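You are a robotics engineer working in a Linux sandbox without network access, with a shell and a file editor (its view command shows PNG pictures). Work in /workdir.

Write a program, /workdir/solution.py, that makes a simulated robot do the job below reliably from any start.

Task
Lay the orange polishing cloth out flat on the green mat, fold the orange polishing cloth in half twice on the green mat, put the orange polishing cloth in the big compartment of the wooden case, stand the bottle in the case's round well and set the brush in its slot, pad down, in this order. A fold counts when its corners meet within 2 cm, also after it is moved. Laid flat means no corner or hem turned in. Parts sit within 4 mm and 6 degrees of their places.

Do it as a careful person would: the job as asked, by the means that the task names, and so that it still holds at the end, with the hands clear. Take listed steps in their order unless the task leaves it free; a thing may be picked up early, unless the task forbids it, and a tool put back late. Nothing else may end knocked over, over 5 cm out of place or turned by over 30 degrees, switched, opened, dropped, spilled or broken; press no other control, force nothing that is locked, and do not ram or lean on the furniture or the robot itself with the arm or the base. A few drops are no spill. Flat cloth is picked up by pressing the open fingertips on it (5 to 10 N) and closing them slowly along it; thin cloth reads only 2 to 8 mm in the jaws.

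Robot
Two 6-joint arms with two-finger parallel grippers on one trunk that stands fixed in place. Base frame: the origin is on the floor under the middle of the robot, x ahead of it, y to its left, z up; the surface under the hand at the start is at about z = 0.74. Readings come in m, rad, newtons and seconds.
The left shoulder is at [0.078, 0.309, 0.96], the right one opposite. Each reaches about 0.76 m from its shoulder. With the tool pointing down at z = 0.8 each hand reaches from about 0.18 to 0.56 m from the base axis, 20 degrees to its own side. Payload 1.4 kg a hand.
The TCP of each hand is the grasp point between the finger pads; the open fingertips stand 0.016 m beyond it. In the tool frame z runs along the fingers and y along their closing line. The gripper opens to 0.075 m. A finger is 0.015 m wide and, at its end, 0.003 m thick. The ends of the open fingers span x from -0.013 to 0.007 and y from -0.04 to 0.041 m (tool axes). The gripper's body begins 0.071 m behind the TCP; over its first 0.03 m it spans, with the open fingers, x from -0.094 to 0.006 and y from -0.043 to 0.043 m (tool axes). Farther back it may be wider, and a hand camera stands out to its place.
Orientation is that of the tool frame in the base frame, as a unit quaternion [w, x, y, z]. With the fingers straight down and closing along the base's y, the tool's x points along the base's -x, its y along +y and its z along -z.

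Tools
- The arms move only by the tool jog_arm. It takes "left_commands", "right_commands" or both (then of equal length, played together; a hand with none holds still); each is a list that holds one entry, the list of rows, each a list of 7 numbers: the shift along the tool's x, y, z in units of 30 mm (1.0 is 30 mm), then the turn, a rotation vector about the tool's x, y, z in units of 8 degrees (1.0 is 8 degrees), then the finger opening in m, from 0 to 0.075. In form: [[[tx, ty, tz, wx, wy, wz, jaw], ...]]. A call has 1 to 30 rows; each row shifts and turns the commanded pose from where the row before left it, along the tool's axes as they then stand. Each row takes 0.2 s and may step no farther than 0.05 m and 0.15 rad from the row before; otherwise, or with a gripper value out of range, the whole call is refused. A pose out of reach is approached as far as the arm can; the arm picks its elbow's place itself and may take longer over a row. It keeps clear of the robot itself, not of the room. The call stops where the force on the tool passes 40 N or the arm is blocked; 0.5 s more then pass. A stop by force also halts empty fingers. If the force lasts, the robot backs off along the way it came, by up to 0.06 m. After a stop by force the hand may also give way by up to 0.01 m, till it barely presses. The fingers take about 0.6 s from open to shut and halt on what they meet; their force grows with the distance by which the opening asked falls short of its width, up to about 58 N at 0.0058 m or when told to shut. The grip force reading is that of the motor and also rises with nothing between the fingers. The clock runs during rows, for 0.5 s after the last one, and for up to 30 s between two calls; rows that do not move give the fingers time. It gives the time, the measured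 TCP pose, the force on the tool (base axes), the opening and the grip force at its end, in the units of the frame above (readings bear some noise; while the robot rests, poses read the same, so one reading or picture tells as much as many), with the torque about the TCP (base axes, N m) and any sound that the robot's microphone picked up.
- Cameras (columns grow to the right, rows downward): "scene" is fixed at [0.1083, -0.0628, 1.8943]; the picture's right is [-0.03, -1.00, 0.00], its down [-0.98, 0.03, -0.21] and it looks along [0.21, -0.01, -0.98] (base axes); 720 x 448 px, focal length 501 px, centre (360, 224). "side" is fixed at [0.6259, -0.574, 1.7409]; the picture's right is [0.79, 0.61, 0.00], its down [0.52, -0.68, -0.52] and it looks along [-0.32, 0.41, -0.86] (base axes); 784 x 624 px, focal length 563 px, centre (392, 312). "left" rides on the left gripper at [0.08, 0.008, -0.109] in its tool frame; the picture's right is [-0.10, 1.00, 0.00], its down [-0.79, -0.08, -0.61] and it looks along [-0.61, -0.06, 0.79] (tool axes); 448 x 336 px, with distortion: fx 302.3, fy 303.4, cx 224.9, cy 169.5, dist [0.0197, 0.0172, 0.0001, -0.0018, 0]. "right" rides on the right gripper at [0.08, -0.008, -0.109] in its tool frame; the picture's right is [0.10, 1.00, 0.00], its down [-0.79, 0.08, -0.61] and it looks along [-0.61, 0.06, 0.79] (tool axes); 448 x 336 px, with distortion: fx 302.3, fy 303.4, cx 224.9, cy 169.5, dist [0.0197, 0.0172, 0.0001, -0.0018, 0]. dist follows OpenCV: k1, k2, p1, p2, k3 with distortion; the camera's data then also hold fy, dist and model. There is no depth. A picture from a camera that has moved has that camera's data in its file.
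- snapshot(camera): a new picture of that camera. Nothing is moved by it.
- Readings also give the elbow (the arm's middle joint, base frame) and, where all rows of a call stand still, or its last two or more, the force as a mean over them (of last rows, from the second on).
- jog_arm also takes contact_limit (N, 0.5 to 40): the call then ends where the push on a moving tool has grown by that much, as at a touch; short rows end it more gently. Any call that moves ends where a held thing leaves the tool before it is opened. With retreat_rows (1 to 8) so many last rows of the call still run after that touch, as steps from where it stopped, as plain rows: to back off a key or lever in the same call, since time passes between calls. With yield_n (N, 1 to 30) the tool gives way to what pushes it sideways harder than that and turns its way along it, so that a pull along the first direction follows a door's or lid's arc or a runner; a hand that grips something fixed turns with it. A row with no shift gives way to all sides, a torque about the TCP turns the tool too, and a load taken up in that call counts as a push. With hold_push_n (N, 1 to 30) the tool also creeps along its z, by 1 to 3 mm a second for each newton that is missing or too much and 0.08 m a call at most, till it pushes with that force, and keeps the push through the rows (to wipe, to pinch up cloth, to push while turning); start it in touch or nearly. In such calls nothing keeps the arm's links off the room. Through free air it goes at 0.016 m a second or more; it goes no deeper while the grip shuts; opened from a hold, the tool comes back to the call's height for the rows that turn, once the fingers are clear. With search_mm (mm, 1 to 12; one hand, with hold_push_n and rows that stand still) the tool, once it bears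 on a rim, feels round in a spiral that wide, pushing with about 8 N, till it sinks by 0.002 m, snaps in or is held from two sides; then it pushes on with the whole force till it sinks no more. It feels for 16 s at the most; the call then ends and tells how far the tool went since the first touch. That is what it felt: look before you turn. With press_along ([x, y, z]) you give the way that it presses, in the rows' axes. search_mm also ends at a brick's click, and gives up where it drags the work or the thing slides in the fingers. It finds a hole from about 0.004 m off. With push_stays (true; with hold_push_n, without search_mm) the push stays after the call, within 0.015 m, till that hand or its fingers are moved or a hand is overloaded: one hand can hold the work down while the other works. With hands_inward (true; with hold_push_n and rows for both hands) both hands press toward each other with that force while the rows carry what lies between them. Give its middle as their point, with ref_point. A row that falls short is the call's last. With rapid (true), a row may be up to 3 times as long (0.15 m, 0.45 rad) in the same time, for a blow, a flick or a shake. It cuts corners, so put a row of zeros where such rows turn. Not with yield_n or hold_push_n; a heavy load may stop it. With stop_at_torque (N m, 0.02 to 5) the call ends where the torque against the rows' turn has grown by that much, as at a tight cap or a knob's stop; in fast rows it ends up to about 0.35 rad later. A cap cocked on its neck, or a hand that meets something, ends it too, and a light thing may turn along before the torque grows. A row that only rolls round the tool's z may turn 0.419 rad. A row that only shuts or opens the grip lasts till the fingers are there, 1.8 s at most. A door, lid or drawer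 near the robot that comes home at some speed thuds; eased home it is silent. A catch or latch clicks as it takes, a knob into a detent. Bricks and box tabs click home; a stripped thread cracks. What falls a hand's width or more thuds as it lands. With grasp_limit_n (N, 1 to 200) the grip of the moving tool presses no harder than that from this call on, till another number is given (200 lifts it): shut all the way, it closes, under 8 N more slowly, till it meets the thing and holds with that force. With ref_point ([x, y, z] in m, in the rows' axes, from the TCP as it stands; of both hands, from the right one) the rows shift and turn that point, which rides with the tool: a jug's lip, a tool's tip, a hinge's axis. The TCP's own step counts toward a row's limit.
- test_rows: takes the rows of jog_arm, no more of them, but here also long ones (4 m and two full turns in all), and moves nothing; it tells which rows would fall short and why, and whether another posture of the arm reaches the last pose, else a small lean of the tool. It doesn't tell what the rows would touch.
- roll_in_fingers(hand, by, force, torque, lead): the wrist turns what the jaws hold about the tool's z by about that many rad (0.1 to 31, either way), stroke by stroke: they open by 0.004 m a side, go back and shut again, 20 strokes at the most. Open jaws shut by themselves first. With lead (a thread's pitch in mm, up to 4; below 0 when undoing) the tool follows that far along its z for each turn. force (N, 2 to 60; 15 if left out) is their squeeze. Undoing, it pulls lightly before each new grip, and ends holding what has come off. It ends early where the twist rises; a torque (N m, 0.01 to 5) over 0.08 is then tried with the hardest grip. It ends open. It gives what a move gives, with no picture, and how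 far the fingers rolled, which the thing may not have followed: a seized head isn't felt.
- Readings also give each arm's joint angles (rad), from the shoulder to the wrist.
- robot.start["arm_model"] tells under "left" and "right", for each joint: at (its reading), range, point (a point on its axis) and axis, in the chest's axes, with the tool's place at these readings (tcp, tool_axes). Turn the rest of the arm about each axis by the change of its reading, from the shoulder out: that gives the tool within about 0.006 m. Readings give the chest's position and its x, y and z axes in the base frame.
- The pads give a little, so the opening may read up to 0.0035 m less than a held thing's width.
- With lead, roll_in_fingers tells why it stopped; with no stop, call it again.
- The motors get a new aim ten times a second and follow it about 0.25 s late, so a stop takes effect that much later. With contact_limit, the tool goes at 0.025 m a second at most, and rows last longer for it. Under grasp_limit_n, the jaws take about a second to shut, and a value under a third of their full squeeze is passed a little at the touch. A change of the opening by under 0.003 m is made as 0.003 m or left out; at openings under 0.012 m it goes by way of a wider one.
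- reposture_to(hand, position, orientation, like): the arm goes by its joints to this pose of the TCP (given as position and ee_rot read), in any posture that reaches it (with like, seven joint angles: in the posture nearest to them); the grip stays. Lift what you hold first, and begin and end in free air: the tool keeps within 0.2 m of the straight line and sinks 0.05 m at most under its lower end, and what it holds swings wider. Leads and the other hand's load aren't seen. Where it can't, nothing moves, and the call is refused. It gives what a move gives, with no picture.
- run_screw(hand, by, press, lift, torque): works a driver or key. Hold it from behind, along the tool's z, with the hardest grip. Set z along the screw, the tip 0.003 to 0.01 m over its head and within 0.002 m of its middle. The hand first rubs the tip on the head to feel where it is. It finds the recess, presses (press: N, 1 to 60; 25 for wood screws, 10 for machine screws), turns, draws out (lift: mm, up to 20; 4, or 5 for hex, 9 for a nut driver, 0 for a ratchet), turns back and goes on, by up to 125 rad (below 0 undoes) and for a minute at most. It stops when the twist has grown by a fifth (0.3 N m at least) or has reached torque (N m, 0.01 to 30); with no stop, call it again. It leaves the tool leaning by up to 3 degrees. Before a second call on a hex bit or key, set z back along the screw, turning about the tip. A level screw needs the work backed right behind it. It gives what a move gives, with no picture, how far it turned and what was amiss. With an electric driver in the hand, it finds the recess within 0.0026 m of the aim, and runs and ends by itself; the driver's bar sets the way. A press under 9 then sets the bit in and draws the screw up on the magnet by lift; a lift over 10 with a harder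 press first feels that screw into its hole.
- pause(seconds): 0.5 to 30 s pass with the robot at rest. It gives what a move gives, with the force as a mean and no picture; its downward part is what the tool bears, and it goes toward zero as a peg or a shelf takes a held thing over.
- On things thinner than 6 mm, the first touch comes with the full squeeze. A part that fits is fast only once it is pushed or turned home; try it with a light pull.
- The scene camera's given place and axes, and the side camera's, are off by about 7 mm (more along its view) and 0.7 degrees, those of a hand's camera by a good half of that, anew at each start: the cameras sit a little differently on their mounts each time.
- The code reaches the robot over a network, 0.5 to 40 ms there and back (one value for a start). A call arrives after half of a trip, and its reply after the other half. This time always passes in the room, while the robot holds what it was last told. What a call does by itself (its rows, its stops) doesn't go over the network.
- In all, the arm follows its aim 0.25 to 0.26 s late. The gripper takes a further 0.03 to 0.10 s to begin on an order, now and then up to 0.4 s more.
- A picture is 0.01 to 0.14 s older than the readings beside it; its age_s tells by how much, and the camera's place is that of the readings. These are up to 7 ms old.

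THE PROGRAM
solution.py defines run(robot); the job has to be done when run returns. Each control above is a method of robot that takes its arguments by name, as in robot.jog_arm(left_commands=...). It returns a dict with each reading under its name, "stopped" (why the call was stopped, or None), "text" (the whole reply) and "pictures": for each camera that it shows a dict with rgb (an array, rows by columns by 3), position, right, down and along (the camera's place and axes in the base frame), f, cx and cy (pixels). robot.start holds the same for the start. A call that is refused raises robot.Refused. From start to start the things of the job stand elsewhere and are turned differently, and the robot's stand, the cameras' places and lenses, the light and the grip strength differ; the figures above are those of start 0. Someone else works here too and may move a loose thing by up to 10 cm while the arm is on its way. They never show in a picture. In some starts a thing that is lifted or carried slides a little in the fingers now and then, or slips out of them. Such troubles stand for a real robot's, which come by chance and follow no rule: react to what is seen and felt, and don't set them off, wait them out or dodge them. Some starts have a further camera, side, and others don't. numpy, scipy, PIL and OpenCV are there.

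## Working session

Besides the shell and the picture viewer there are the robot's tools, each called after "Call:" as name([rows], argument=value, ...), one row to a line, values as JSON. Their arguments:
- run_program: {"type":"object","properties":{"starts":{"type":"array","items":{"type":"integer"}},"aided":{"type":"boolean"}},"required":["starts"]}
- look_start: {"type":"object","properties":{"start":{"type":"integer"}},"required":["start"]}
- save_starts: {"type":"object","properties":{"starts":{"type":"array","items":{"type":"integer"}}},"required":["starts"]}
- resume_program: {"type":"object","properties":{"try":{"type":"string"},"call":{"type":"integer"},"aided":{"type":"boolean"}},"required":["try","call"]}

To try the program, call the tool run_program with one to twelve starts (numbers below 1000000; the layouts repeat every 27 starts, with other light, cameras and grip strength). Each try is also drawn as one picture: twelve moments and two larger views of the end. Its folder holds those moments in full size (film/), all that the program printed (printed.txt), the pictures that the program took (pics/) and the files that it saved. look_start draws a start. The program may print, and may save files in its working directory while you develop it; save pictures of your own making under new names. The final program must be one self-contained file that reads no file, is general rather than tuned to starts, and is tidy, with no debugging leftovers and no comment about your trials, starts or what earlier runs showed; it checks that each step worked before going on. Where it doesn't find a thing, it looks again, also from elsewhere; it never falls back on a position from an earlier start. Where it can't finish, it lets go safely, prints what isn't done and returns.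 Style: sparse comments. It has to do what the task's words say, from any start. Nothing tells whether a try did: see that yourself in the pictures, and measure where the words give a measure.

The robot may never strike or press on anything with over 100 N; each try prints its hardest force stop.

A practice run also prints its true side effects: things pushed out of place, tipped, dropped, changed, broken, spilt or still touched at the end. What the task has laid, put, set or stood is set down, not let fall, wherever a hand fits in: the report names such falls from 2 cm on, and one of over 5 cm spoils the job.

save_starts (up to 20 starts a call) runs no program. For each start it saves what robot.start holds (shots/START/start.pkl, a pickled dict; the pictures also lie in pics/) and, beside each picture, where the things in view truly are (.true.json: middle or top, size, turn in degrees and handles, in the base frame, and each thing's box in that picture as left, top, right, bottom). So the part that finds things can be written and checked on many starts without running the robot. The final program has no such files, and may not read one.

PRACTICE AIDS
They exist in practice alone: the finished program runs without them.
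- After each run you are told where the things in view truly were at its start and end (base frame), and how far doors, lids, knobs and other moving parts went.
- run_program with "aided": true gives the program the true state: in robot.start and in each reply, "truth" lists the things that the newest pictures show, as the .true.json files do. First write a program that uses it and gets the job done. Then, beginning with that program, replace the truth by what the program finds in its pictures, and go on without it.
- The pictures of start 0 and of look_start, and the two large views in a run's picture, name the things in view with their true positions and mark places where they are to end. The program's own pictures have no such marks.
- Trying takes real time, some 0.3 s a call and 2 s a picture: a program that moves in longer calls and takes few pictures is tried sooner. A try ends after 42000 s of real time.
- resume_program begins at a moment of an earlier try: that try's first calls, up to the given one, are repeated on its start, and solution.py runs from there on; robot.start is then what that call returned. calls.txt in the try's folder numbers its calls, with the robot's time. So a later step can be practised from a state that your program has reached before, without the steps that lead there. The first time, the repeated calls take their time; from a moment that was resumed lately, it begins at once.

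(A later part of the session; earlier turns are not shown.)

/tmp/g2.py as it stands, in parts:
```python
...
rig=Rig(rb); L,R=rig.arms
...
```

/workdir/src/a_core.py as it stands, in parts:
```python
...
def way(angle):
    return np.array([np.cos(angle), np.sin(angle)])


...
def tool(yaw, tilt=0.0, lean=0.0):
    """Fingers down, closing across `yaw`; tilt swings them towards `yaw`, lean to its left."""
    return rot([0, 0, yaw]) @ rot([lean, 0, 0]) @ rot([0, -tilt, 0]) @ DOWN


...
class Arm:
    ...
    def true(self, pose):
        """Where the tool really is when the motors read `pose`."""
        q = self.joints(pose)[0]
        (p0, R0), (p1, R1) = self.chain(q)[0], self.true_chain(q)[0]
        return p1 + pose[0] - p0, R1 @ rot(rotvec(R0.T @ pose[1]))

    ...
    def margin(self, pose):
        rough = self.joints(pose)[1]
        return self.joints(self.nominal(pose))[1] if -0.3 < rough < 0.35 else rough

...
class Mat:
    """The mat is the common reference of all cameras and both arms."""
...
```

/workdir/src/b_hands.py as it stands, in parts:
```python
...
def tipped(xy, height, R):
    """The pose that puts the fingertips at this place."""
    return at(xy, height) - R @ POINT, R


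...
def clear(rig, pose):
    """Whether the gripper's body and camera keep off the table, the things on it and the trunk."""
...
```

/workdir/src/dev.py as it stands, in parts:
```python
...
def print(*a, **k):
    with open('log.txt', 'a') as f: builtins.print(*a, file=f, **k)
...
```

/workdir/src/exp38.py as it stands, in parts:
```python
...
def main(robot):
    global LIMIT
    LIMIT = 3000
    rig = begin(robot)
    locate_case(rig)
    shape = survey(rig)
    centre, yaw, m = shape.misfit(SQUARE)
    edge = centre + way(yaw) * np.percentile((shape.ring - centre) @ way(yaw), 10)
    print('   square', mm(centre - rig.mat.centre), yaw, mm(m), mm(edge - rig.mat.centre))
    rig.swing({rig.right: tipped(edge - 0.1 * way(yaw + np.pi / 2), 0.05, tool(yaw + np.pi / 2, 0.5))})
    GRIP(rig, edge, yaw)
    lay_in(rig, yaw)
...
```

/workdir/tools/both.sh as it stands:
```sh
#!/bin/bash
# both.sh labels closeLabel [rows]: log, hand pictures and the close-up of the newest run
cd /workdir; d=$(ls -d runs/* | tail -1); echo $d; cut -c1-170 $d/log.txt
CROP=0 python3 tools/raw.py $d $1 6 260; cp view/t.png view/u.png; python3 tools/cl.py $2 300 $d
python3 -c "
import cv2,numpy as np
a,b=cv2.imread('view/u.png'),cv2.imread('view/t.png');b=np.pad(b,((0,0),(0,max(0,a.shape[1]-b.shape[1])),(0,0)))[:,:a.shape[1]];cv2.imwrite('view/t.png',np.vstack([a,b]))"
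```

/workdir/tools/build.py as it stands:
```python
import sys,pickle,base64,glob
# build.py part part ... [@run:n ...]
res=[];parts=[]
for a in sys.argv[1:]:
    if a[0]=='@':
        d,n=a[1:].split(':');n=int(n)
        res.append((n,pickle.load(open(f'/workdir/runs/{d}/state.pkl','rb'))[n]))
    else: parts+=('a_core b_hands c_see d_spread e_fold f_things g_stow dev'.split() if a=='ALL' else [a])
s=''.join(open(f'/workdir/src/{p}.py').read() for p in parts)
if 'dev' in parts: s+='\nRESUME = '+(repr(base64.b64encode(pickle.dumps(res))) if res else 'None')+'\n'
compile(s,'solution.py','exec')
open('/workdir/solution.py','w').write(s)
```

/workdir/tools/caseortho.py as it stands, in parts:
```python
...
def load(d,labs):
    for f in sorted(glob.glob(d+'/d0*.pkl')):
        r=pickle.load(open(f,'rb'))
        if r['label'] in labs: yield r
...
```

Call:
resume_program(try="058_start17", call=178, aided=true)

```text
start 17: the program ran to its end; ended at 321 s after 42 calls; force stops 0; side effects: none; picture: runs/059_start17/film.png
truly, at the start (base frame, m): orange polishing cloth middle [0.537, -0.404, 0.756], its own corners [[0.508, -0.298, 0.741], [0.546, -0.376, 0.741], [0.597, -0.468, 0.741], [0.564, -0.379, 0.741]], 28% lying open; green mat top [0.525, -0.055, 0.74], turned -90.0 degrees; big compartment of the wooden case top [0.485, 0.298, 0.75], turned -90.0 degrees; cleaner bottle middle [0.471, 0.549, 0.789], turned 42.0 degrees; record brush middle [0.449, 0.432, 0.76], turned -81.0 degrees; cleaning job tray middle [0.485, 0.31, 0.747], turned -90.0 degrees; wooden case middle [0.485, 0.268, 0.758], turned -90.0 degrees
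truly, at the end (base frame, m): orange polishing cloth middle [0.443, -0.083, 0.743], its own corners [[0.499, -0.028, 0.741], [0.506, -0.032, 0.742], [0.507, -0.023, 0.742], [0.501, -0.026, 0.746]], 27% lying open; green mat top [0.525, -0.055, 0.74], turned -90.0 degrees; big compartment of the wooden case top [0.485, 0.298, 0.75], turned -90.0 degrees; cleaner bottle middle [0.471, 0.549, 0.789], turned 42.0 degrees; record brush middle [0.449, 0.432, 0.76], turned -81.0 degrees; cleaning job tray middle [0.485, 0.31, 0.747], turned -90.0 degrees; wooden case middle [0.485, 0.268, 0.758], turned -90.0 degrees; channel one fader middle [0.484, -0.698, 0.789], slid to 0.0 (shut 0.0, open 0.07); channel two fader middle [0.481, -0.728, 0.789], slid to 0.008 (shut 0.0, open 0.07); channel three fader middle [0.466, -0.755, 0.789], slid to 0.004 (shut 0.0, open 0.07); channel four fader middle [0.451, -0.781, 0.789], slid to 0.0 (shut 0.0, open 0.07)
truly, parts that move: channel one fader slides from 0 (shut) to 70 (open) mm: 0 at the start, 0 to 0 on the way, 0 at the end; channel two fader slides from 0 (shut) to 70 (open) mm: 8 at the start, 8 to 8 on the way, 8 at the end; channel three fader slides from 0 (shut) to 70 (open) mm: 4 at the start, 4 to 4 on the way, 4 at the end; channel four fader slides from 0 (shut) to 70 (open) mm: 0 at the start, 0 to 0 on the way, 0 at the end
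```

```bash
/workdir/tools/both.sh f PACKED
```

```text
runs/059_start17
   square [-82, -31] -0.022643535384907466 4 [-145, -30]
   ! 186 left hand out of reach, approached as far as the arm can: row 18 (row 18: the arm would meet the other arm; short by 0.048 m and 0.105 rad)
   ! 187 left hand out of reach, approached as far as the arm can: row 1 (row 1: the arm would meet the other arm; short by 0.015 m and 0.017 rad)
   ! 188 left hand out of reach, approached as far as the arm can: row 1 (row 1: the arm would meet the other arm; short by 0.043 m and 0.07 rad)
   ! 192 left hand out of reach, approached as far as the arm can: row 1 (row 1: the arm would meet the other arm; short by 0.032 m and 0.052 rad)
[195 295s] mid open 0.27 top 15 [[-26,27,1],[-19,23,2],[-18,32,2],[-24,29,6]] w [458, 239]
   ! 196 left hand out of reach, approached as far as the arm can: row 1 (row 1: the arm would meet the other arm; short by 0.035 m and 0.052 rad)
[199 296s] shut open 0.27 top 15 [[-26,27,1],[-19,23,2],[-18,32,2],[-24,29,6]] w [219, 239]
   ! 200 left hand out of reach, approached as far as the arm can: row 4 (row 4: the arm would meet the other arm; short by 0.005 m and 0.052 rad)
[203 298s] hang open 0.27 top 15 [[-26,27,1],[-19,23,2],[-18,32,2],[-24,29,6]] w [0, 239]
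   ! 204 right hand out of reach, approached as far as the arm can: row 1 (row 1: the arm would meet the other arm; short by 0.019 m and 0.105 rad)
[205 303s] over
[208 306s] down open 0.27 top 15 [[-26,27,1],[-19,23,2],[-18,32,2],[-24,29,6]] w [0, 239]
[220 321s] PACKED open 0.27 top 15 [[-26,27,1],[-19,23,2],[-18,32,2],[-24,29,6]] w [177, 239]
   SPREAD 9 in bay [[16, -326], [23, -330], [24, -321], [18, -324]]
```

View /workdir/view/t.png

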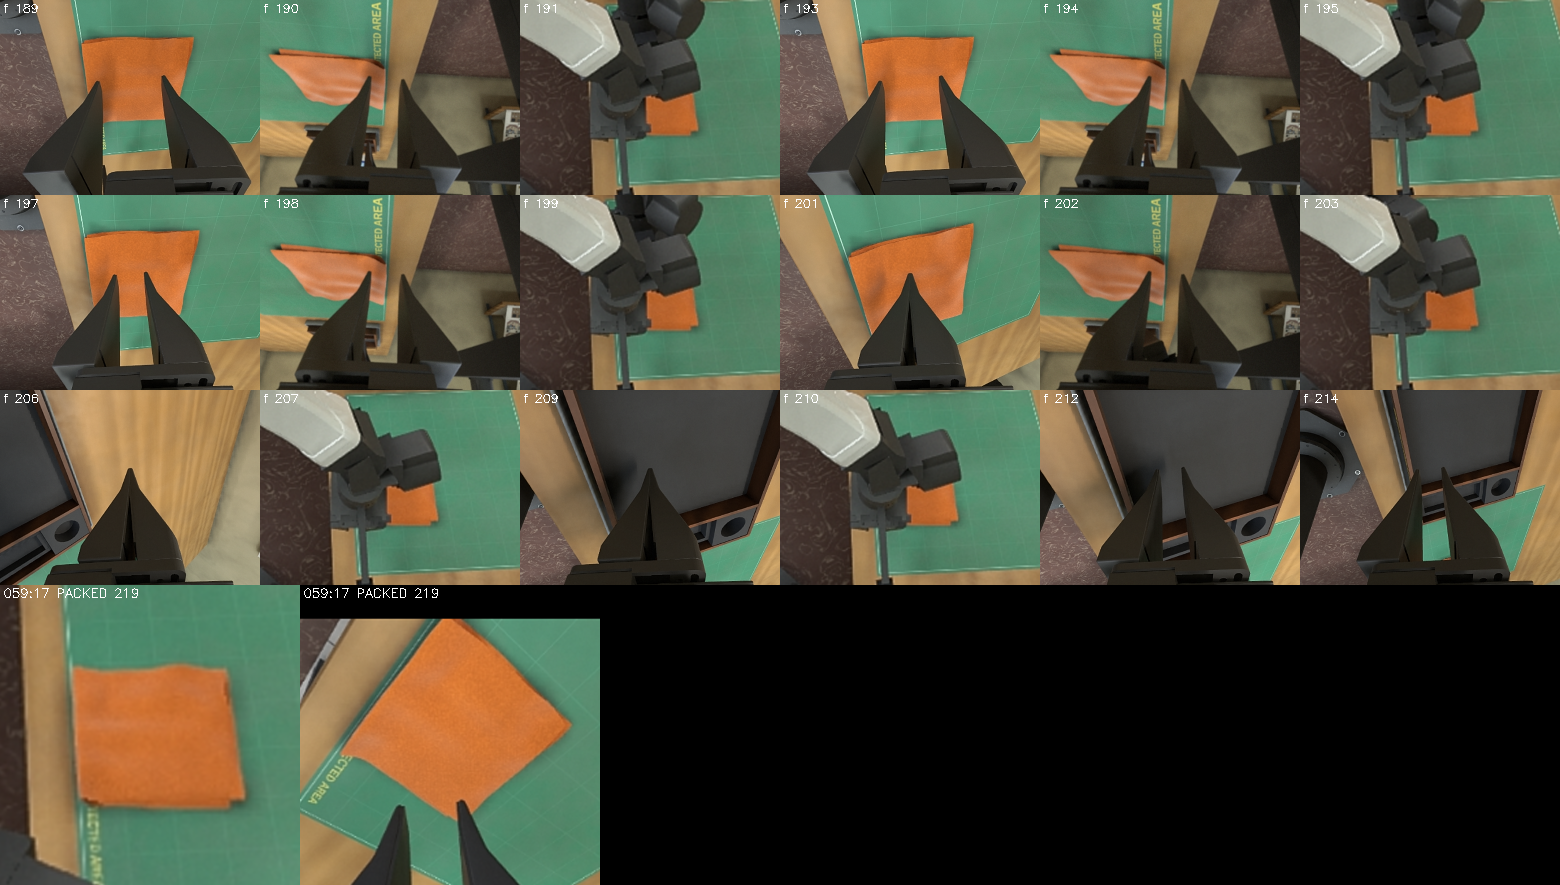

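```bash
cd /workdir && sed -i 's/tipped(edge - 0.1 \* way(yaw + np.pi \/ 2), 0.05, tool(yaw + np.pi \/ 2, 0.5))/tipped(edge + 0.03 * way(yaw) - 0.17 * way(yaw + np.pi \/ 2), 0.05, tool(yaw + np.pi \/ 2, 0.8))/' src/exp38.py && python3 tools/build.py ALL exp38 @058_start17:178
```

```text
(no output)
```

Call:
resume_program(try="058_start17", call=178, aided=true)

```text
start 17: the program ran to its end; ended at 324 s after 42 calls; force stops 0; side effects: none; picture: runs/060_start17/film.png
truly, at the start (base frame, m): orange polishing cloth middle [0.537, -0.404, 0.756], its own corners [[0.508, -0.298, 0.741], [0.546, -0.376, 0.741], [0.597, -0.468, 0.741], [0.564, -0.379, 0.741]], 28% lying open; green mat top [0.525, -0.055, 0.74], turned -90.0 degrees; big compartment of the wooden case top [0.485, 0.298, 0.75], turned -90.0 degrees; cleaner bottle middle [0.471, 0.549, 0.789], turned 42.0 degrees; record brush middle [0.449, 0.432, 0.76], turned -81.0 degrees; cleaning job tray middle [0.485, 0.31, 0.747], turned -90.0 degrees; wooden case middle [0.485, 0.268, 0.758], turned -90.0 degrees
truly, at the end (base frame, m): orange polishing cloth middle [0.491, 0.293, 0.753], its own corners [[0.547, 0.353, 0.751], [0.551, 0.349, 0.752], [0.553, 0.353, 0.753], [0.551, 0.345, 0.757]], 27% lying open; green mat top [0.525, -0.055, 0.74], turned -90.0 degrees; big compartment of the wooden case top [0.485, 0.298, 0.75], turned -90.0 degrees; cleaner bottle middle [0.471, 0.549, 0.789], turned 42.0 degrees; record brush middle [0.449, 0.432, 0.76], turned -81.0 degrees; cleaning job tray middle [0.485, 0.31, 0.747], turned -90.0 degrees; wooden case middle [0.485, 0.268, 0.758], turned -90.0 degrees; channel one fader middle [0.484, -0.698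, 0.789], slid to 0.0 (shut 0.0, open 0.07); channel two fader middle [0.481, -0.728, 0.789], slid to 0.008 (shut 0.0, open 0.07); channel three fader middle [0.466, -0.755, 0.789], slid to 0.004 (shut 0.0, open 0.07); channel four fader middle [0.451, -0.781, 0.789], slid to 0.0 (shut 0.0, open 0.07)
truly, parts that move: channel one fader slides from 0 (shut) to 70 (open) mm: 0 at the start, 0 to 0 on the way, 0 at the end; channel two fader slides from 0 (shut) to 70 (open) mm: 8 at the start, 8 to 8 on the way, 8 at the end; channel three fader slides from 0 (shut) to 70 (open) mm: 4 at the start, 4 to 4 on the way, 4 at the end; channel four fader slides from 0 (shut) to 70 (open) mm: 0 at the start, 0 to 0 on the way, 0 at the end
```

```bash
/workdir/tools/both.sh f PACKED
```

```text
runs/060_start17
   square [-82, -31] -0.023300862061065603 4 [-145, -30]
[195 296s] mid open 0.27 top 15 [[-26,27,1],[-19,23,2],[-18,32,2],[-24,29,6]] w [260, 239]
[199 298s] shut open 0.26 top 21 [[-25,27,1],[-19,23,2],[-18,31,2],[-24,27,6]] w [25, 239]
[203 301s] hang open 0.09 top 147 [[-91,26,23],[-71,25,20],[-64,27,17],[-58,18,23]] w [23, 239]
[205 310s] over
[208 313s] down open 0.25 top 37 [[19,408,11],[23,404,12],[25,408,13],[23,400,17]] w [23, 239]
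[220 324s] PACKED open 0.27 top 24 [[19,408,11],[23,404,12],[25,408,13],[23,400,17]] w [177, 239]
   SPREAD 11 in bay [[61, 55], [66, 51], [67, 55], [66, 47]]
```

View /workdir/view/t.png

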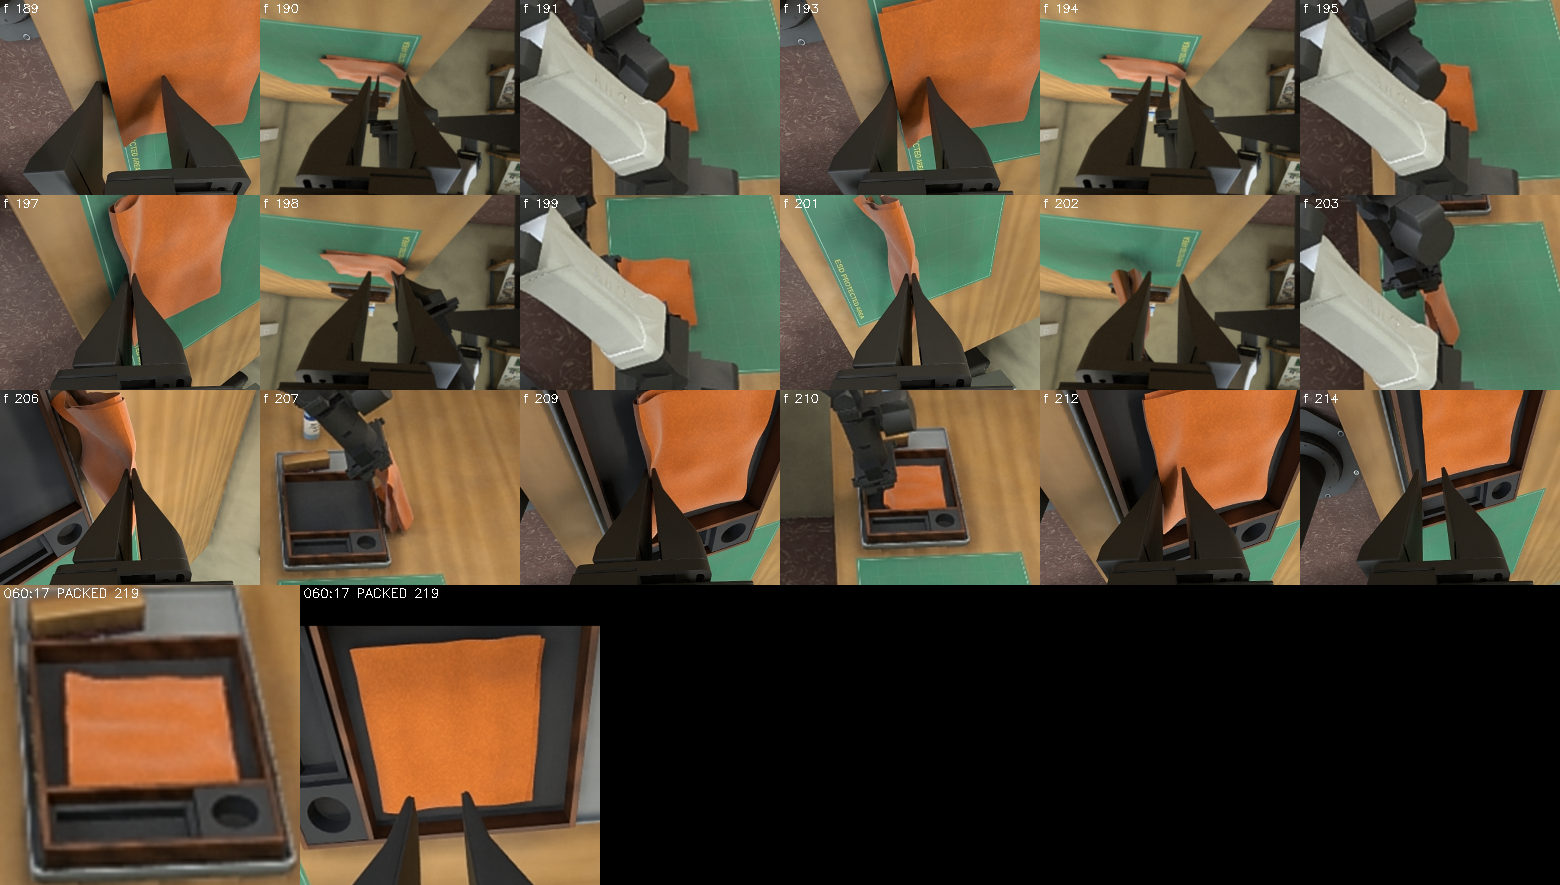

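```bash
cd /workdir && cat src/d_spread.py; cat /tmp/g2.py | head -20; python3 - <<'EOF'
import json
o=[]
for s in range(27):
    t=json.load(open(f'/workdir/shots/{s}/pics/000_scene.true.json'))
    t=t if isinstance(t,list) else t['things'] if 'things' in t else list(t.values())[0]
    m=[x for x in t if x['name']=='green mat'][0]; o.append((s,m['top'][:2]))
print(o)
EOF
```

```text
# ---------------------------------------------------------------- spreading the cloth

HEM = 0.008
ONE_LAYER = 0.0025


def survey(rig):
    views = rig.overview()
    shape = Shape(views, Grid(rig.mat.point(0, -0.1), 0.48, 0.0015), rig.obstacles)
    keep(rig, 'survey', views)  # DEV
    return shape


def lane(rig):
    """Where across the mat both arms work best."""
    return np.clip(-rig.mat.centre[1], -0.035, 0.035)


def inside(xy, inward, closing, gap):
    """The spot nearest to a corner at which both open fingertips stand on the cloth."""
    sides = [way(heading(inward) + turn) for turn in (-np.pi / 4, np.pi / 4)]
    return xy + sum(u * (HEM + 0.003 * abs(cross(u, closing)) + gap / 2 * abs(u @ closing)) for u in sides)


def closer(rig, arm, xy, inward, within=0.015):
    """The corner near `xy` as the hand's camera shows it, or None if there is no cloth there."""
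    view = rig.look(arm)
    close = Shape([view], Grid(xy, 0.09, 0.0007), rig.obstacles)
    keep(rig, 'close', [view], xy=xy, corner=True)  # DEV
    if close.area < 0.001 or np.linalg.norm(close.ring - xy, axis=1).min() > within + 0.005:
        return None
    for c in close.corners:
        if norm(c.xy - xy) < within and c.known > 0.5 and c.blunt < 0.01:
            return c.xy, c.inward
    return close.ring[np.argmin(np.linalg.norm(close.ring - xy, axis=1))], inward


def take(rig, corners, gap=GAP, slack=0.7, single=False):
    """Each arm pinches its corner (xy, inward, turn), the ridge being turned from the corner's middle line."""
    depth = dict.fromkeys(corners, 0.0)

    def places(arms):
        found = {}
        for arm in arms:
            xy, inward, turn = corners[arm]
            xy, ridge = xy + depth[arm] * inward, heading(inward) + turn
            R = pinch_tool(rig, arm, inside(xy, inward, way(ridge + np.pi / 2), gap), ridge, slack,
                           0.3 * (len(corners) - 1))
            if R is None:
                print('   no tool', arm.side, mm(xy - rig.mat.centre))  # DEV
                return None
            found[arm] = inside(xy, inward, R[:2, 1], gap), R
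            arm.body = wrap(heading(inward) - facing(R))
        return found

    corners = dict(corners)
    for attempt in range(3):
        arms = [arm for arm in corners if not arm.holding]
        plan = places(arms)
        if plan is None or not hover(rig, {arm: ((xy + corners[arm][0]) / 2, R) for arm, (xy, R) in plan.items()}, gap):
            return False
        for arm in arms:
            seen = closer(rig, arm, *corners[arm][:2])
            if seen is None:
                print('   not there')  # DEV
                return False
            corners[arm] = (*seen, corners[arm][2])
        plan = places(arms)
        if plan is None:
            return False
        pinch(rig, plan, gap)
        for arm in arms: d = np.linalg.norm(_data[-1]['own'][:, :2] - corners[arm][0], axis=1); print('   take', arm.side, mm(corners[arm][0] - rig.mat.centre), 'c%d miss %d' % (d.argmin(), 1000 * d.min()), 'body %.1f tilt %.2f gap %d' % (arm.body, np.arccos(-plan[arm][1][2, 2]), gap * 1000), 'w %d' % (arm.width * 1e4))  # DEV
        again = [arm for arm in arms if not arm.holding or single and attempt < 2 and arm.width > ONE_LAYER]
        if not again:
            return True
        gap += 0.01 * any(not arm.holding for arm in again)
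        for arm in again:
            depth[arm] += 0.02 * bool(arm.holding)
        let_go(rig, again, gap)
    return False


def release(rig, arms):
    let_go(rig, arms)
    rig.park(*arms)


def trail(rig, arm, length=0.33):
    """Lets the cloth hang from one hand and draws it out on the table, its tail towards the other arm."""
    mat, s = rig.mat, arm.sign
    start = mat.point(-0.10, -0.12 * s + (s < 0) * 0.04)
    start[1] = np.clip(start[1], -0.16, 0.06)
    along = unit([0.42, 0.9 * s])
    yaw = heading(-along) - arm.body
    here = tip(arm)
    carry(rig, {arm: [[*(here[:2] + start) / 2, length - 0.05, yaw], [*start, length + 0.02, yaw]]}, rest=2)
    carry(rig, {arm: [[*(start + along * 0.13), length - 0.08, yaw],
                      [*(start + along * (length + 0.04)), 0.035 + 0.015 * s, yaw]]}, speed=0.15, least=0.45)


def sweep(rig, span, path, inward, across=None, **options):
    """Takes both hands abreast through waypoints (x on the mat, height)."""
    across = lane(rig) if across is None else across
    carry(rig, {arm: [[*rig.mat.point(x, across + arm.sign * span / 2), height, -arm.sign * inward - arm.body]
                      for x, height in path] for arm in rig.arms}, **options)


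def between(rig):
    return norm((tip(rig.left) - tip(rig.right))[:2])


def draw(rig, span, inward, start, end, height):
    """Lets the cloth hang between both hands and draws it down on the mat."""
    sweep(rig, min(between(rig), span), [(0.0, 0.22)], inward, least=0.4)
    sweep(rig, span, [(start, 0.225)], inward, least=0.4, rest=2)
    say(rig, '  hang %.3f of %.3f' % (between(rig), span))  # DEV
    sweep(rig, span, [(start + 0.4 * (end - start), 0.165), (end, height)], inward, speed=0.15, least=0.4)


def lay_away(rig, inward):
    draw(rig, between(rig) + 0.012, inward, -0.16, 0.085, 0.015)


def lay_flat(rig, span):
    """Draws the cloth towards the robot; the hands touch down moving back, or the near hem would turn under."""
    draw(rig, span, np.pi / 4, min(0.18, 0.71 - rig.mat.centre[0]), -0.081, 0.027)
    sweep(rig, span, [(-0.076, 0.012), (-0.059, 0.006)], np.pi / 4, speed=0.08, least=0.4)
    places = {arm: (tip(arm)[:2], pinch_tool(rig, arm, tip(arm)[:2], facing(arm.aim[1]), 0.3, 0.3)) for arm in rig.arms}
    if all(R is not None for _, R in places.values()):
        iron(rig, places, shift=rig.mat.R[:2, :2] @ [-0.044, 0])


def first_hold(rig, shape, tried):
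    for c, arm in product(shape.corners, (rig.right, rig.left)):
        fresh = all(norm(c.xy - xy) > 0.015 for xy in tried)
        if fresh and c.known > 0.5 and pinch_tool(rig, arm, c.xy + 0.03 * c.inward, heading(c.inward)) is not None:
            tried.append(c.xy)
            return take(rig, {arm: (c.xy, c.inward, 0)}, 0.04)
    tried.clear()
    return False


def open_out(rig, holder):
    """From any hold to the farthest corner, from there to a neighbouring one; then lays the cloth down by these two.
    Returns whether its near edge is the one that was dragged, and so the clean one."""
    trail(rig, holder)
    free, shape, grip = rig.other(holder), survey(rig), tip(holder)[:2]
    far = np.linalg.norm(shape.ring - grip, axis=1)
    say(rig, 'trail %s far %.3f' % (holder.side, far.max()))  # DEV
    tails = [(c.xy, c.inward) for c in shape.corners if norm(c.xy - grip) > far.max() - 0.03]
    xy, inward = tails[0] if tails else (shape.ring[np.argmax(far)], shape.inward[np.argmax(far)])
    if not take(rig, {free: (xy, inward, 0)}, 0.036):
        return False
    lay_away(rig, np.pi / 2)
    release(rig, [holder])
    holder, free = free, holder
    shape, grip = survey(rig), tip(holder)[:2]
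    say(rig, 'folded')  # DEV
    print('   corners', [(mm(c.xy - rig.mat.centre), mm(norm(c.xy - grip)), round(float(c.cost), 1), round(float(max(u @ unit(grip - c.xy) for u in c.sides)), 2), 'T' if np.linalg.norm(own(rig)[:, :2] - c.xy, axis=1).min() < 0.01 else '') for c in shape.corners[:3]])  # DEV
    near = [c for c in shape.corners if 0.14 < norm(c.xy - grip) < 0.26 and c.xy[0] < grip[0] - 0.07]
    if not near:
        return False
    c = near[0]
    edge = max(c.sides, key=lambda u: u @ (grip - c.xy))
    clean = norm(c.xy - grip) > 0.185 and c.cost < 12 and edge @ unit(grip - c.xy) > 0.93
    if not take(rig, {free: (c.xy, c.inward, np.pi / 4 * np.sign(cross(c.inward, grip - c.xy)))}, single=True):
        return False
    clean = clean and max(arm.width for arm in rig.arms) < ONE_LAYER
    print('   clean', clean, mm(between(rig)))  # DEV
    if clean:
        lay_flat(rig, min(between(rig) + 0.025, 0.228))
    else:
        lay_away(rig, np.pi / 4)
    release(rig, rig.arms)
    return not clean


def stretch(rig, shape):
    """Drags the corners, two opposite ones at a time, to where those of the flat cloth belong."""
    centre = np.array([-0.008, lane(rig)])
    done, misfits = None, []
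    for _ in range(4):
        misfits.append(shape.misfit((SIDE, SIDE))[2])
        corners, _ = shape.box()
        moves = {key: rig.mat.point(*(centre + np.array(key) * (SIDE / 2 + 0.002))) - xy for key, xy in corners.items()}
        say(rig, '  stretch misfit %d moves %d' % (1000 * misfits[-1], 1000 * max(map(norm, moves.values()))))  # DEV
        if is_flat(rig, shape) or len(misfits) > 2 and misfits[-1] > 0.5 * misfits[-3]:
            break
        k = -done if done else max((1, -1), key=lambda k: max(moves[-k, 1] @ [-k, 1], moves[k, -1] @ [k, -1]))
        stroke(rig, {arm: (corners[key] - 0.014 * np.array(key), corners[key] - 0.014 * np.array(key) + moves[key], 3.0)
                     for arm, key in ((rig.left, (-k, 1)), (rig.right, (k, -1)))})
        shape, done = survey(rig), k
    return shape


def is_flat(rig, shape):
    centre, yaw, misfit = shape.misfit((SIDE, SIDE))
    return (misfit < 0.0065 and abs(yaw - rig.mat.yaw) < 0.12 and abs(rig.mat.local(centre)[1] - lane(rig)) < 0.02
            and (np.abs(rig.mat.local(shape.ring)) < MAT_HALF).all())


def relay(rig, shape, dragged):
    """Takes a half spread cloth by its near edge and lays it anew; turned over if that edge is in doubt."""
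    corners, _ = shape.box()
    near, depth = corners[-1, 1] - corners[-1, -1], min(norm(corners[1, s] - corners[-1, s]) for s in (1, -1))
    clean = norm(near) > 0.22 and (dragged or depth > 0.24) and all(
        any(norm(c.xy - corners[-1, s]) < 0.012 and c.cost < 12 for c in shape.corners) for s in (1, -1))
    say(rig, 'relay clean %s' % clean)  # DEV
    holds = {arm: (corners[-1, arm.sign], way(heading(near) - np.pi / 2 - arm.sign * np.pi / 4), -arm.sign * np.pi / 4)
             for arm in rig.arms}
    taken = take(rig, holds, slack=0.4)
    clean = clean and max(arm.width for arm in rig.arms) < ONE_LAYER
    if taken and clean:
        lay_flat(rig, min(between(rig) + 0.02, 0.238))
    elif taken:
        lay_away(rig, np.pi / 4)
    release(rig, rig.arms)
    return taken and not clean


def spread(rig):
    tried, relays, dragged = [], 0, False
    for _ in range(40):
        try:
            holder = next((arm for arm in rig.arms if arm.holding), None)
            if holder:
                release(rig, [rig.other(holder)])
                relays, dragged = 0, open_out(rig, holder)
                continue
            rig.park()
            shape = survey(rig)
            say(rig, 'free area %.2f stray %d' % (shape.area / SIDE ** 2, 1000 * shape.box()[1]))  # DEV
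            if shape.area > 0.8 * SIDE ** 2 and shape.box()[1] < 0.012 and not dragged:
                shape = stretch(rig, shape)
            if is_flat(rig, shape):
                return shape
            if shape.area > 0.6 * SIDE ** 2 and relays < 4:
                relays, dragged = relays + 1, relay(rig, shape, dragged)
            else:
                first_hold(rig, shape, tried)
        except Slipped as slip:
            print(slip)  # DEV
            dragged = False
    raise Failed("the cloth would not lie flat")
import sys,pickle,numpy as np,json,glob
src=''.join(open(f'/workdir/src/{p}.py').read() for p in ('a_core','b_hands'))
exec(src)
start=pickle.load(open('/workdir/shots/0/start.pkl','rb'))
class RB: pass
rb=RB(); rb.start=start
rig=Rig(rb); L,R=rig.arms
print('max dist by roll(rows) x tilt(cols) 0 .15 .3 .45 .6 .66')
for roll in (0,20,40,60,80,100):
    row=[]
    for t in (0,.15,.3,.45,.6,.66):
        ok=[d for d in np.arange(0.15,0.8,0.005) if R.margin(tipped(R.base+d*way(0.3),0,tool(0.3+np.radians(roll),t)))>0.04]
        row.append('%.2f-%.3f'%(ok[0],ok[-1]) if ok else '--')
    print(roll,row)
mats=set()
for i in range(27):
    d=json.load(open(f'shots/{i}/pics/000_scene.true.json'));d=d if isinstance(d,list) else d['things']
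    m=[x for x in d if x['name']=='green mat'][0]; print(i,m['top'][:2],end='; ')
[(0, [0.475, -0.155]), (1, [0.525, -0.155]), (2, [0.525, -0.005]), (3, [0.525, -0.155]), (4, [0.475, -0.155]), (5, [0.475, 0.045]), (6, [0.475, -0.105]), (7, [0.525, -0.155]), (8, [0.425, -0.055]), (9, [0.525, -0.105]), (10, [0.475, -0.105]), (11, [0.475, -0.105]), (12, [0.475, -0.005]), (13, [0.475, -0.105]), (14, [0.525, -0.055]), (15, [0.475, -0.055]), (16, [0.425, -0.105]), (17, [0.525, -0.055]), (18, [0.525, -0.105]), (19, [0.475, -0.155]), (20, [0.425, -0.005]), (21, [0.575, -0.055]), (22, [0.525, -0.055]), (23, [0.525, -0.105]), (24, [0.475, -0.055]), (25, [0.475, -0.105]), (26, [0.525, -0.155])]
```

```bash
cd /workdir && head -7 /tmp/g2.py > /tmp/h.py && cat /tmp/h.py - > /tmp/g6.py <<'EOF'
def setup(m):
    rig.mat=Mat(np.array(m),0.0); rig.obstacles=[(np.array(m)+[-0.04,0.365],np.array([0.0975,0.1675]),0.035)]
for m in ((0.575,-0.055),(0.525,-0.155),(0.525,-0.005),(0.475,0.045),(0.425,-0.055)):
    setup(m); print(m)
    for psi in (0,0.25):
      xs=max(m[0]-0.02,min(0.47,m[0]+0.02))
      for dy in (-0.12,-0.085,-0.05,-0.015,0.02,0.05):
        c=np.array([xs,m[1]+dy]); l=way(psi+np.pi/2)
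        o=['R %.2f'%R.margin(tipped(c+0.008*l,0,tool(psi+np.pi/2,0.6))),'%.2f'%R.margin(tipped(c+0.008*l,0.06,tool(psi+np.pi/2,0.45))),'L']
        for t in (0.66,0.75,0.84):
            p=tipped(c+0.098*l,0.028,tool(psi-np.pi/2,t)); o.append('%.2f%s'%(L.margin(p),'' if clear(rig,p) else 'x'))
        print('  psi',psi,'dy',dy,*o)
EOF
python3 /tmp/g6.py
```

```text
(0.575, -0.055)
  psi 0 dy -0.12 R 0.22 0.16 L -1.62 -0.65 0.00
  psi 0 dy -0.085 R 0.21 0.13 L -0.41 0.03 0.10
  psi 0 dy -0.05 R 0.19 0.09 L 0.05x 0.11x 0.16x
  psi 0 dy -0.015 R 0.15 0.01 L 0.12x 0.16x 0.20x
  psi 0 dy 0.02 R 0.10 -0.65 L 0.16x 0.20x 0.22x
  psi 0 dy 0.05 R 0.02 -1.60 L 0.19x 0.21x 0.23x
  psi 0.25 dy -0.12 R 0.09 0.07 L 0.13 0.21 0.27
  psi 0.25 dy -0.085 R 0.08 0.03 L 0.21 0.27 0.32
  psi 0.25 dy -0.05 R 0.04 -0.11 L 0.27x 0.32x 0.36x
  psi 0.25 dy -0.015 R -0.05 -0.88 L 0.31x 0.36x 0.40x
  psi 0.25 dy 0.02 R -0.76 -1.82 L 0.35x 0.38x 0.42x
  psi 0.25 dy 0.05 R -1.54 -2.78 L 0.37x 0.40x 0.43x
(0.525, -0.155)
  psi 0 dy -0.12 R 0.36 0.34 L -2.71 -1.46 -0.30
  psi 0 dy -0.085 R 0.38 0.35 L -0.98 -0.01 0.10
  psi 0 dy -0.05 R 0.38 0.35 L 0.04x 0.13x 0.19x
  psi 0 dy -0.015 R 0.38 0.33 L 0.15x 0.21x 0.26x
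  psi 0 dy 0.02 R 0.37 0.31 L 0.22x 0.27x 0.30x
  psi 0 dy 0.05 R 0.36 0.29 L 0.27x 0.30x 0.34x
  psi 0.25 dy -0.12 R 0.12 0.21 L -0.05 0.12 0.20
  psi 0.25 dy -0.085 R 0.21 0.29 L 0.14 0.22 0.29
  psi 0.25 dy -0.05 R 0.30 0.30 L 0.24x 0.30x 0.35x
  psi 0.25 dy -0.015 R 0.30 0.29 L 0.31x 0.36x 0.41x
  psi 0.25 dy 0.02 R 0.29 0.26 L 0.37x 0.41x 0.45x
  psi 0.25 dy 0.05 R 0.28 0.24 L 0.40x 0.45x 0.48x
(0.525, -0.005)
  psi 0 dy -0.12 R 0.37 0.31 L 0.24 0.28 0.32
  psi 0 dy -0.085 R 0.35 0.28 L 0.29 0.32 0.35
  psi 0 dy -0.05 R 0.32 0.23 L 0.32x 0.35x 0.37x
  psi 0 dy -0.015 R 0.28 0.18 L 0.35x 0.37x 0.39x
  psi 0 dy 0.02 R 0.23 0.09 L 0.37x 0.38x 0.39x
  psi 0 dy 0.05 R 0.17 -0.08 L 0.38x 0.39x 0.39x
  psi 0.25 dy -0.12 R 0.29 0.26 L 0.38 0.42 0.46
  psi 0.25 dy -0.085 R 0.26 0.22 L 0.42 0.46 0.50
  psi 0.25 dy -0.05 R 0.23 0.17 L 0.46x 0.49x 0.52x
  psi 0.25 dy -0.015 R 0.19 0.10 L 0.48x 0.51x 0.54x
  psi 0.25 dy 0.02 R 0.12 -0.04 L 0.50x 0.53x 0.55x
  psi 0.25 dy 0.05 R 0.03 -1.14 L 0.51x 0.53x 0.55x
(0.475, 0.045)
  psi 0 dy -0.12 R 0.43 0.36 L 0.40 0.43 0.45
  psi 0 dy -0.085 R 0.40 0.32 L 0.43 0.45 0.47
  psi 0 dy -0.05 R 0.36 0.27 L 0.45x 0.47x 0.48x
  psi 0 dy -0.015 R 0.31 0.20 L 0.46x 0.47x 0.48x
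  psi 0 dy 0.02 R 0.25 0.10 L 0.47x 0.47x 0.48x
  psi 0 dy 0.05 R 0.18 -0.17 L 0.47x 0.47x 0.46x
  psi 0.25 dy -0.12 R 0.36 0.32 L 0.51 0.55 0.58
  psi 0.25 dy -0.085 R 0.33 0.27 L 0.54 0.57 0.60
  psi 0.25 dy -0.05 R 0.29 0.22 L 0.56x 0.59x 0.62x
  psi 0.25 dy -0.015 R 0.23 0.14 L 0.58x 0.60x 0.62x
  psi 0.25 dy 0.02 R 0.16 -0.00 L 0.59x 0.61x 0.62x
  psi 0.25 dy 0.05 R 0.06 -1.15 L 0.59x 0.60x 0.62x
(0.425, -0.055)
  psi 0 dy -0.12 R 0.53 0.49 L 0.33 0.37 0.41
  psi 0 dy -0.085 R 0.52 0.47 L 0.39 0.42 0.45
  psi 0 dy -0.05 R 0.50 0.45 L 0.43x 0.46x 0.48x
  psi 0 dy -0.015 R 0.48 0.42 L 0.46x 0.49x 0.51x
  psi 0 dy 0.02 R 0.45 0.38 L 0.49x 0.51x 0.53x
  psi 0 dy 0.05 R 0.42 0.33 L 0.51x 0.52x 0.54x
  psi 0.25 dy -0.12 R 0.40 0.45 L 0.43 0.48 0.52
  psi 0.25 dy -0.085 R 0.46 0.44 L 0.49 0.53 0.56
  psi 0.25 dy -0.05 R 0.44 0.41 L 0.53x 0.56x 0.60x
  psi 0.25 dy -0.015 R 0.42 0.38 L 0.56x 0.60x 0.63x
  psi 0.25 dy 0.02 R 0.39 0.34 L 0.59x 0.62x 0.65x
  psi 0.25 dy 0.05 R 0.36 0.29 L 0.61x 0.64x 0.66x
```

```bash
cd /workdir && python3 - <<'EOF'
import pickle,glob,numpy as np
np.set_printoptions(precision=1,suppress=True)
for f in sorted(glob.glob('runs/060_start17/d0*.pkl')):
    r=pickle.load(open(f,'rb'))
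    v=r['views'][0]
    if r['n'] in (189,193,197,201,209):
        p,R=v['tool']; g={189:.05,193:.026}.get(r['n'],.0025)
        for s in (1,-1): print(r['n'],(p+R@[0.005,s*g/2,0.016]-[*r['mat'][0],0.74])*1000,end='  ')
        print('lean',np.degrees(np.arccos(-R[2,2])).round(1))
EOF
python3 tools/raw.py runs/060_start17 f 4 400 0 12; python3 - <<'EOF'
import cv2,numpy as np
a=cv2.imread('/workdir/view/t.png');h=350
cv2.imwrite('/workdir/view/t.png',np.hstack([a[0:h,0:400],a[0:h,1200:1600],a[h:2*h,800:1200],a[2*h:3*h,400:800]]))
EOF
```

```text
189 [-105.   -22.3    3.5]  189 [-154.7  -21.4   -1.6]  lean 5.9
193 [-118.8  -20.9    2.6]  193 [-144.5  -20.2   -1.2]  lean 8.3
197 [-127.8  -20.7    1.1]  197 [-129.9  -20.5   -0.1]  lean 29.4
201 [-75.6 -21.1 132.8]  201 [-77.9 -21.1 131.9]  lean 22.9
209 [-82.8 354.4  22.6]  209 [-85.2 354.4  21.9]  lean 17.4
```

View /workdir/view/t.png

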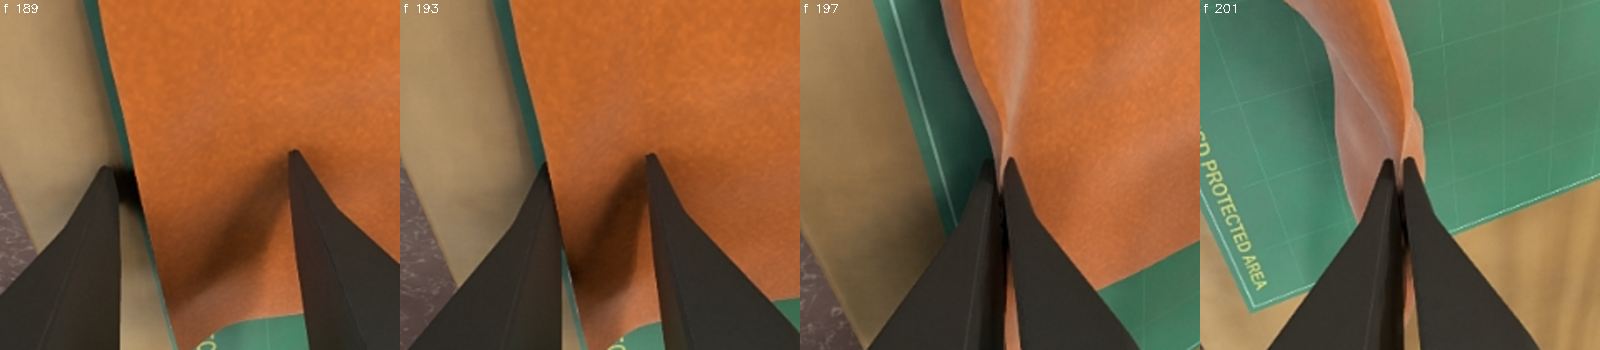

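```bash
cd /workdir && ls -d runs/038*; for s in 21 12; do echo == $s; cut -c1-150 runs/038_start$s/log.txt | head -16; done; echo; grep -h "take left\|take right" runs/038*/log.txt | wc -l; grep -h "lost its" runs/03[5-8]*/log.txt | wc -l; grep -h "trail" runs/038*/log.txt | awk '{print $4,$6}' | sort | uniq -c | sort -k2,2 -k3,3n | awk '{printf "%s:%s(%s) ",$2,$3,$1}'
```

```text
runs/038_start0
runs/038_start1
runs/038_start11
runs/038_start12
runs/038_start14
runs/038_start17
runs/038_start2
runs/038_start21
runs/038_start5
runs/038_start9
== 21
[37 42s] cal
[44 50s] free area 0.25 stray 50 open 0.26 top 51 [[-92,-168,1],[-90,-254,1],[-19,-360,1],[-39,-237,1]] w [752, 752]
   take right [-82, -173] c0 miss 11 body 0.0 tilt 0.00 gap 40 w 23
[58 80s] trail right far 0.243 open 0.28 top 57 [[35,-255,13],[28,-105,1],[31,35,4],[29,-139,1]] w [248, 24]
   no tool left [30, 26]
[65 90s] trail right far 0.235 open 0.28 top 56 [[34,-256,11],[35,-105,1],[7,18,1],[18,-129,1]] w [248, 24]
   no tool left [9, 21]
[72 101s] trail right far 0.227 open 0.25 top 56 [[33,-254,11],[26,-100,1],[10,8,1],[31,-120,13]] w [248, 24]
   no tool left [11, 9]
[79 111s] trail right far 0.225 open 0.26 top 54 [[33,-255,9],[26,-101,2],[10,15,1],[34,-117,12]] w [248, 24]
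   no tool left [11, 11]
[86 122s] trail right far 0.226 open 0.26 top 55 [[31,-256,10],[24,-102,2],[10,16,1],[34,-117,12]] w [248, 24]
   no tool left [11, 12]
[93 132s] trail right far 0.227 open 0.25 top 55 [[33,-255,10],[25,-103,2],[7,14,1],[35,-117,12]] w [248, 24]
   no tool left [7, 10]
[100 143s] trail right far 0.226 open 0.25 top 56 [[36,-257,11],[29,-103,2],[22,19,4],[42,-120,12]] w [248, 24]
== 12
[37 46s] cal
[44 55s] free area 0.25 stray 47 open 0.25 top 53 [[-56,-160,1],[-60,-242,1],[-8,-356,1],[-19,-248,1]] w [750, 750]
   take right [-68, -388] c2 miss 68 body 0.0 tilt 0.00 gap 40 w 21
[57 85s] trail right far 0.235 open 0.31 top 48 [[-21,-44,1],[-26,-112,3],[45,-298,1],[11,-183,12]] w [249, 21]
   take left [-58, -96] c1 miss 35 body 0.1 tilt 0.65 gap 36 w 0
   take left [-44, -100] c1 miss 21 body 0.2 tilt 0.65 gap 46 w 30
[73 122s]   hang 0.189 of 0.192 open 0.23 top 260 [[-129,136,217],[-144,84,138],[-179,-125,146],[-165,17,216]] w [30, 21]
[79 131s] folded open 0.35 top 40 [[113,136,8],[38,77,2],[-2,-112,3],[80,23,11]] w [30, 252]
   corners [([-1, -110], 228, 2.2, 0.9, 'T'), ([67, 139], 43, 3.5, 0.8, ''), ([137, 10], 104, 12.0, 0.99, '')]
   take right [-1, -109] c2 miss 3 body -0.8 tilt 0.15 gap 46 w 21
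   clean False 206
[87 150s]   hang 0.218 of 0.218 open 0.26 top 241 [[-139,153,211],[-166,93,135],[-165,-117,208],[-146,20,107]] w [27, 21]
[94 160s] free area 0.34 stray 49 open 0.35 top 41 [[97,171,1],[16,95,3],[56,-117,1],[-1,16,1]] w [249, 252]
   take right [-1, 16] c3 miss 0 body 0.0 tilt 0.35 gap 40 w 0
   take right [-13, 16] c3 miss 3 body 0.0 tilt 0.35 gap 50 w 23
[115 208s] trail right far 0.176 open 0.33 top 43 [[-24,-115,1],[23,-278,1],[158,-212,8],[45,-290,28]] w [249, 24]

94
1
left:0.215(1) left:0.221(1) left:0.225(1) left:0.252(1) left:0.271(1) left:0.279(1) left:0.283(1) left:0.289(1) left:0.300(1) left:0.302(1) right:0.174(1) right:0.175(1) right:0.176(2) right:0.211(1) right:0.215(1) right:0.216(1) right:0.223(1) right:0.224(1) right:0.225(3) right:0.226(7) right:0.227(7) right:0.228(7) right:0.229(9) right:0.230(3) right:0.232(2) right:0.234(1) right:0.235(2) right:0.237(1) right:0.240(1) right:0.241(1) right:0.243(2) right:0.244(1) right:0.245(1) right:0.247(2) right:0.253(1) right:0.261(1) right:0.263(1) right:0.266(1) right:0.271(1) right:0.272(1) right:0.275(1) right:0.276(1) right:0.285(1) 
```

```bash
cd /workdir && cut -c1-190 runs/038_start12/log.txt | sed -n 17,34p; for s in 0 1 2 5 9 11 14 17; do echo "== $s: $(grep -o 'trail [a-z]*\|clean [A-Z][a-z]*\|relay\|stretch\|not there\|no tool\|lost\|EXC.*\|! [0-9]*\|stopped' runs/038_start$s/log.txt | tr '\n' ',' | cut -c1-400) $(tail -1 runs/038_start$s/log.txt | cut -c1-40)"; done
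```

```text
   no tool left [-26, -113]
[122 218s] trail right far 0.175 open 0.30 top 38 [[10,-102,2],[17,-305,1],[22,-234,1],[46,-292,33]] w [249, 24]
   no tool left [9, -104]
[129 229s] trail right far 0.174 open 0.29 top 37 [[10,-102,3],[17,-305,2],[18,-235,1],[48,-292,33]] w [249, 24]
   no tool left [9, -104]
[136 239s] trail right far 0.176 open 0.28 top 37 [[14,-98,3],[18,-272,1],[18,-232,1],[46,-291,32]] w [249, 24]
   take left [13, -99] c0 miss 1 body -0.5 tilt 0.65 gap 36 w 21
   ! 143 right hand out of reach, approached as far as the arm can: row 8 (row 8: the arm would meet the other arm; short by 0.025 m and 0.035 rad)
[144 254s]   hang 0.171 of 0.175 open 0.20 top 243 [[-154,106,240],[-182,-75,163],[-160,-97,123],[-175,-102,228]] w [21, 24]
   ! 147 right hand out of reach, approached as far as the arm can: row 2 (row 2: the arm would meet the other arm; short by 0.027 m and 0.035 rad)
[150 263s] folded open 0.28 top 42 [[89,111,34],[21,-53,8],[69,-136,1],[61,-87,3]] w [21, 252]
   corners [([72, -138], 234, 3.6, 0.99, 'T'), ([24, -55], 164, 4.1, 1.0, 'T'), ([100, -137], 234, 14.6, 0.74, '')]
[157 273s] trail left far 0.302 open 0.45 top 73 [[62,227,74],[13,80,1],[-36,-72,13],[24,73,0]] w [21, 252]
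   take right [-35, -72] c2 miss 0 body 0.0 tilt 0.00 gap 36 w 18
[165 286s]   hang 0.286 of 0.286 open 0.17 top 247 [[-156,168,241],[-166,14,94],[-167,-151,247],[-155,6,66]] w [21, 18]
[171 294s] folded open 0.43 top 37 [[108,172,29],[0,10,21],[75,-145,37],[-48,8,1]] w [252, 18]
   corners [([-48, 7], 195, 4.9, 1.0, 'T'), ([106, 158], 294, 10.6, 0.95, ''), ([92, -157], 22, 22.2, 0.97, '')]
   take left [-51, 9] c3 miss 2 body 0.8 tilt 0.40 gap 46 w 21
== 0: trail right,clean True,stretch,stretch, [158 253s] PACKED open 0.32 top 55 [[-72
== 1: trail right,clean False,! 80,stretch,trail right,clean True,relay,clean False,relay,clean True,stretch,stretch,stretch,EXC <run_path>.Failed: pack [], EXC <run_path>.Failed: pack []
== 2: trail right,clean True,relay,clean False,trail right,not there,trail right,not there,trail right,not there,trail right,clean False,trail right,! 211,no tool,! 213,trail left,clean True,relay,clean False,relay,clean True,relay,clean False,relay,clean True,stretch,stretch,! ,stopped,stopped, [392 701s] PACKED open 0.29 top 58 [[12,
== 5: trail right,trail left,EXC Refused: 0.076 is not a number from 0 to 0.075 [('main', 1752), ('spread', 1107), ('open_out', 1045), ('take', 958), ('let_go', 726), ('grip', 528), ('send', 473), ('f', 1670)], EXC Refused: 0.076 is not a number from 
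== 9: trail right,no tool,trail left,! ,stopped,stopped,lost,trail left,clean False,trail right,clean True,stretch,stretch,stretch,stretch, [268 457s] PACKED open 0.26 top 56 [[34,
== 11: trail right,trail left,clean False,relay,clean True,stretch,stretch,EXC <run_path>.Failed: fold1 [], EXC <run_path>.Failed: fold1 []
== 14: trail right,no tool,trail right,no tool,trail right,no tool,trail right,! ,stopped,stopped,! 96,! 98,! 101,! 103,clean True,relay,clean False,relay,clean True,stretch, [219 348s] PACKED open 0.33 top 59 [[69,
== 17: trail right,clean True,stretch,stretch,stretch, [174 294s] PACKED open 0.26 top 57 [[36,
```

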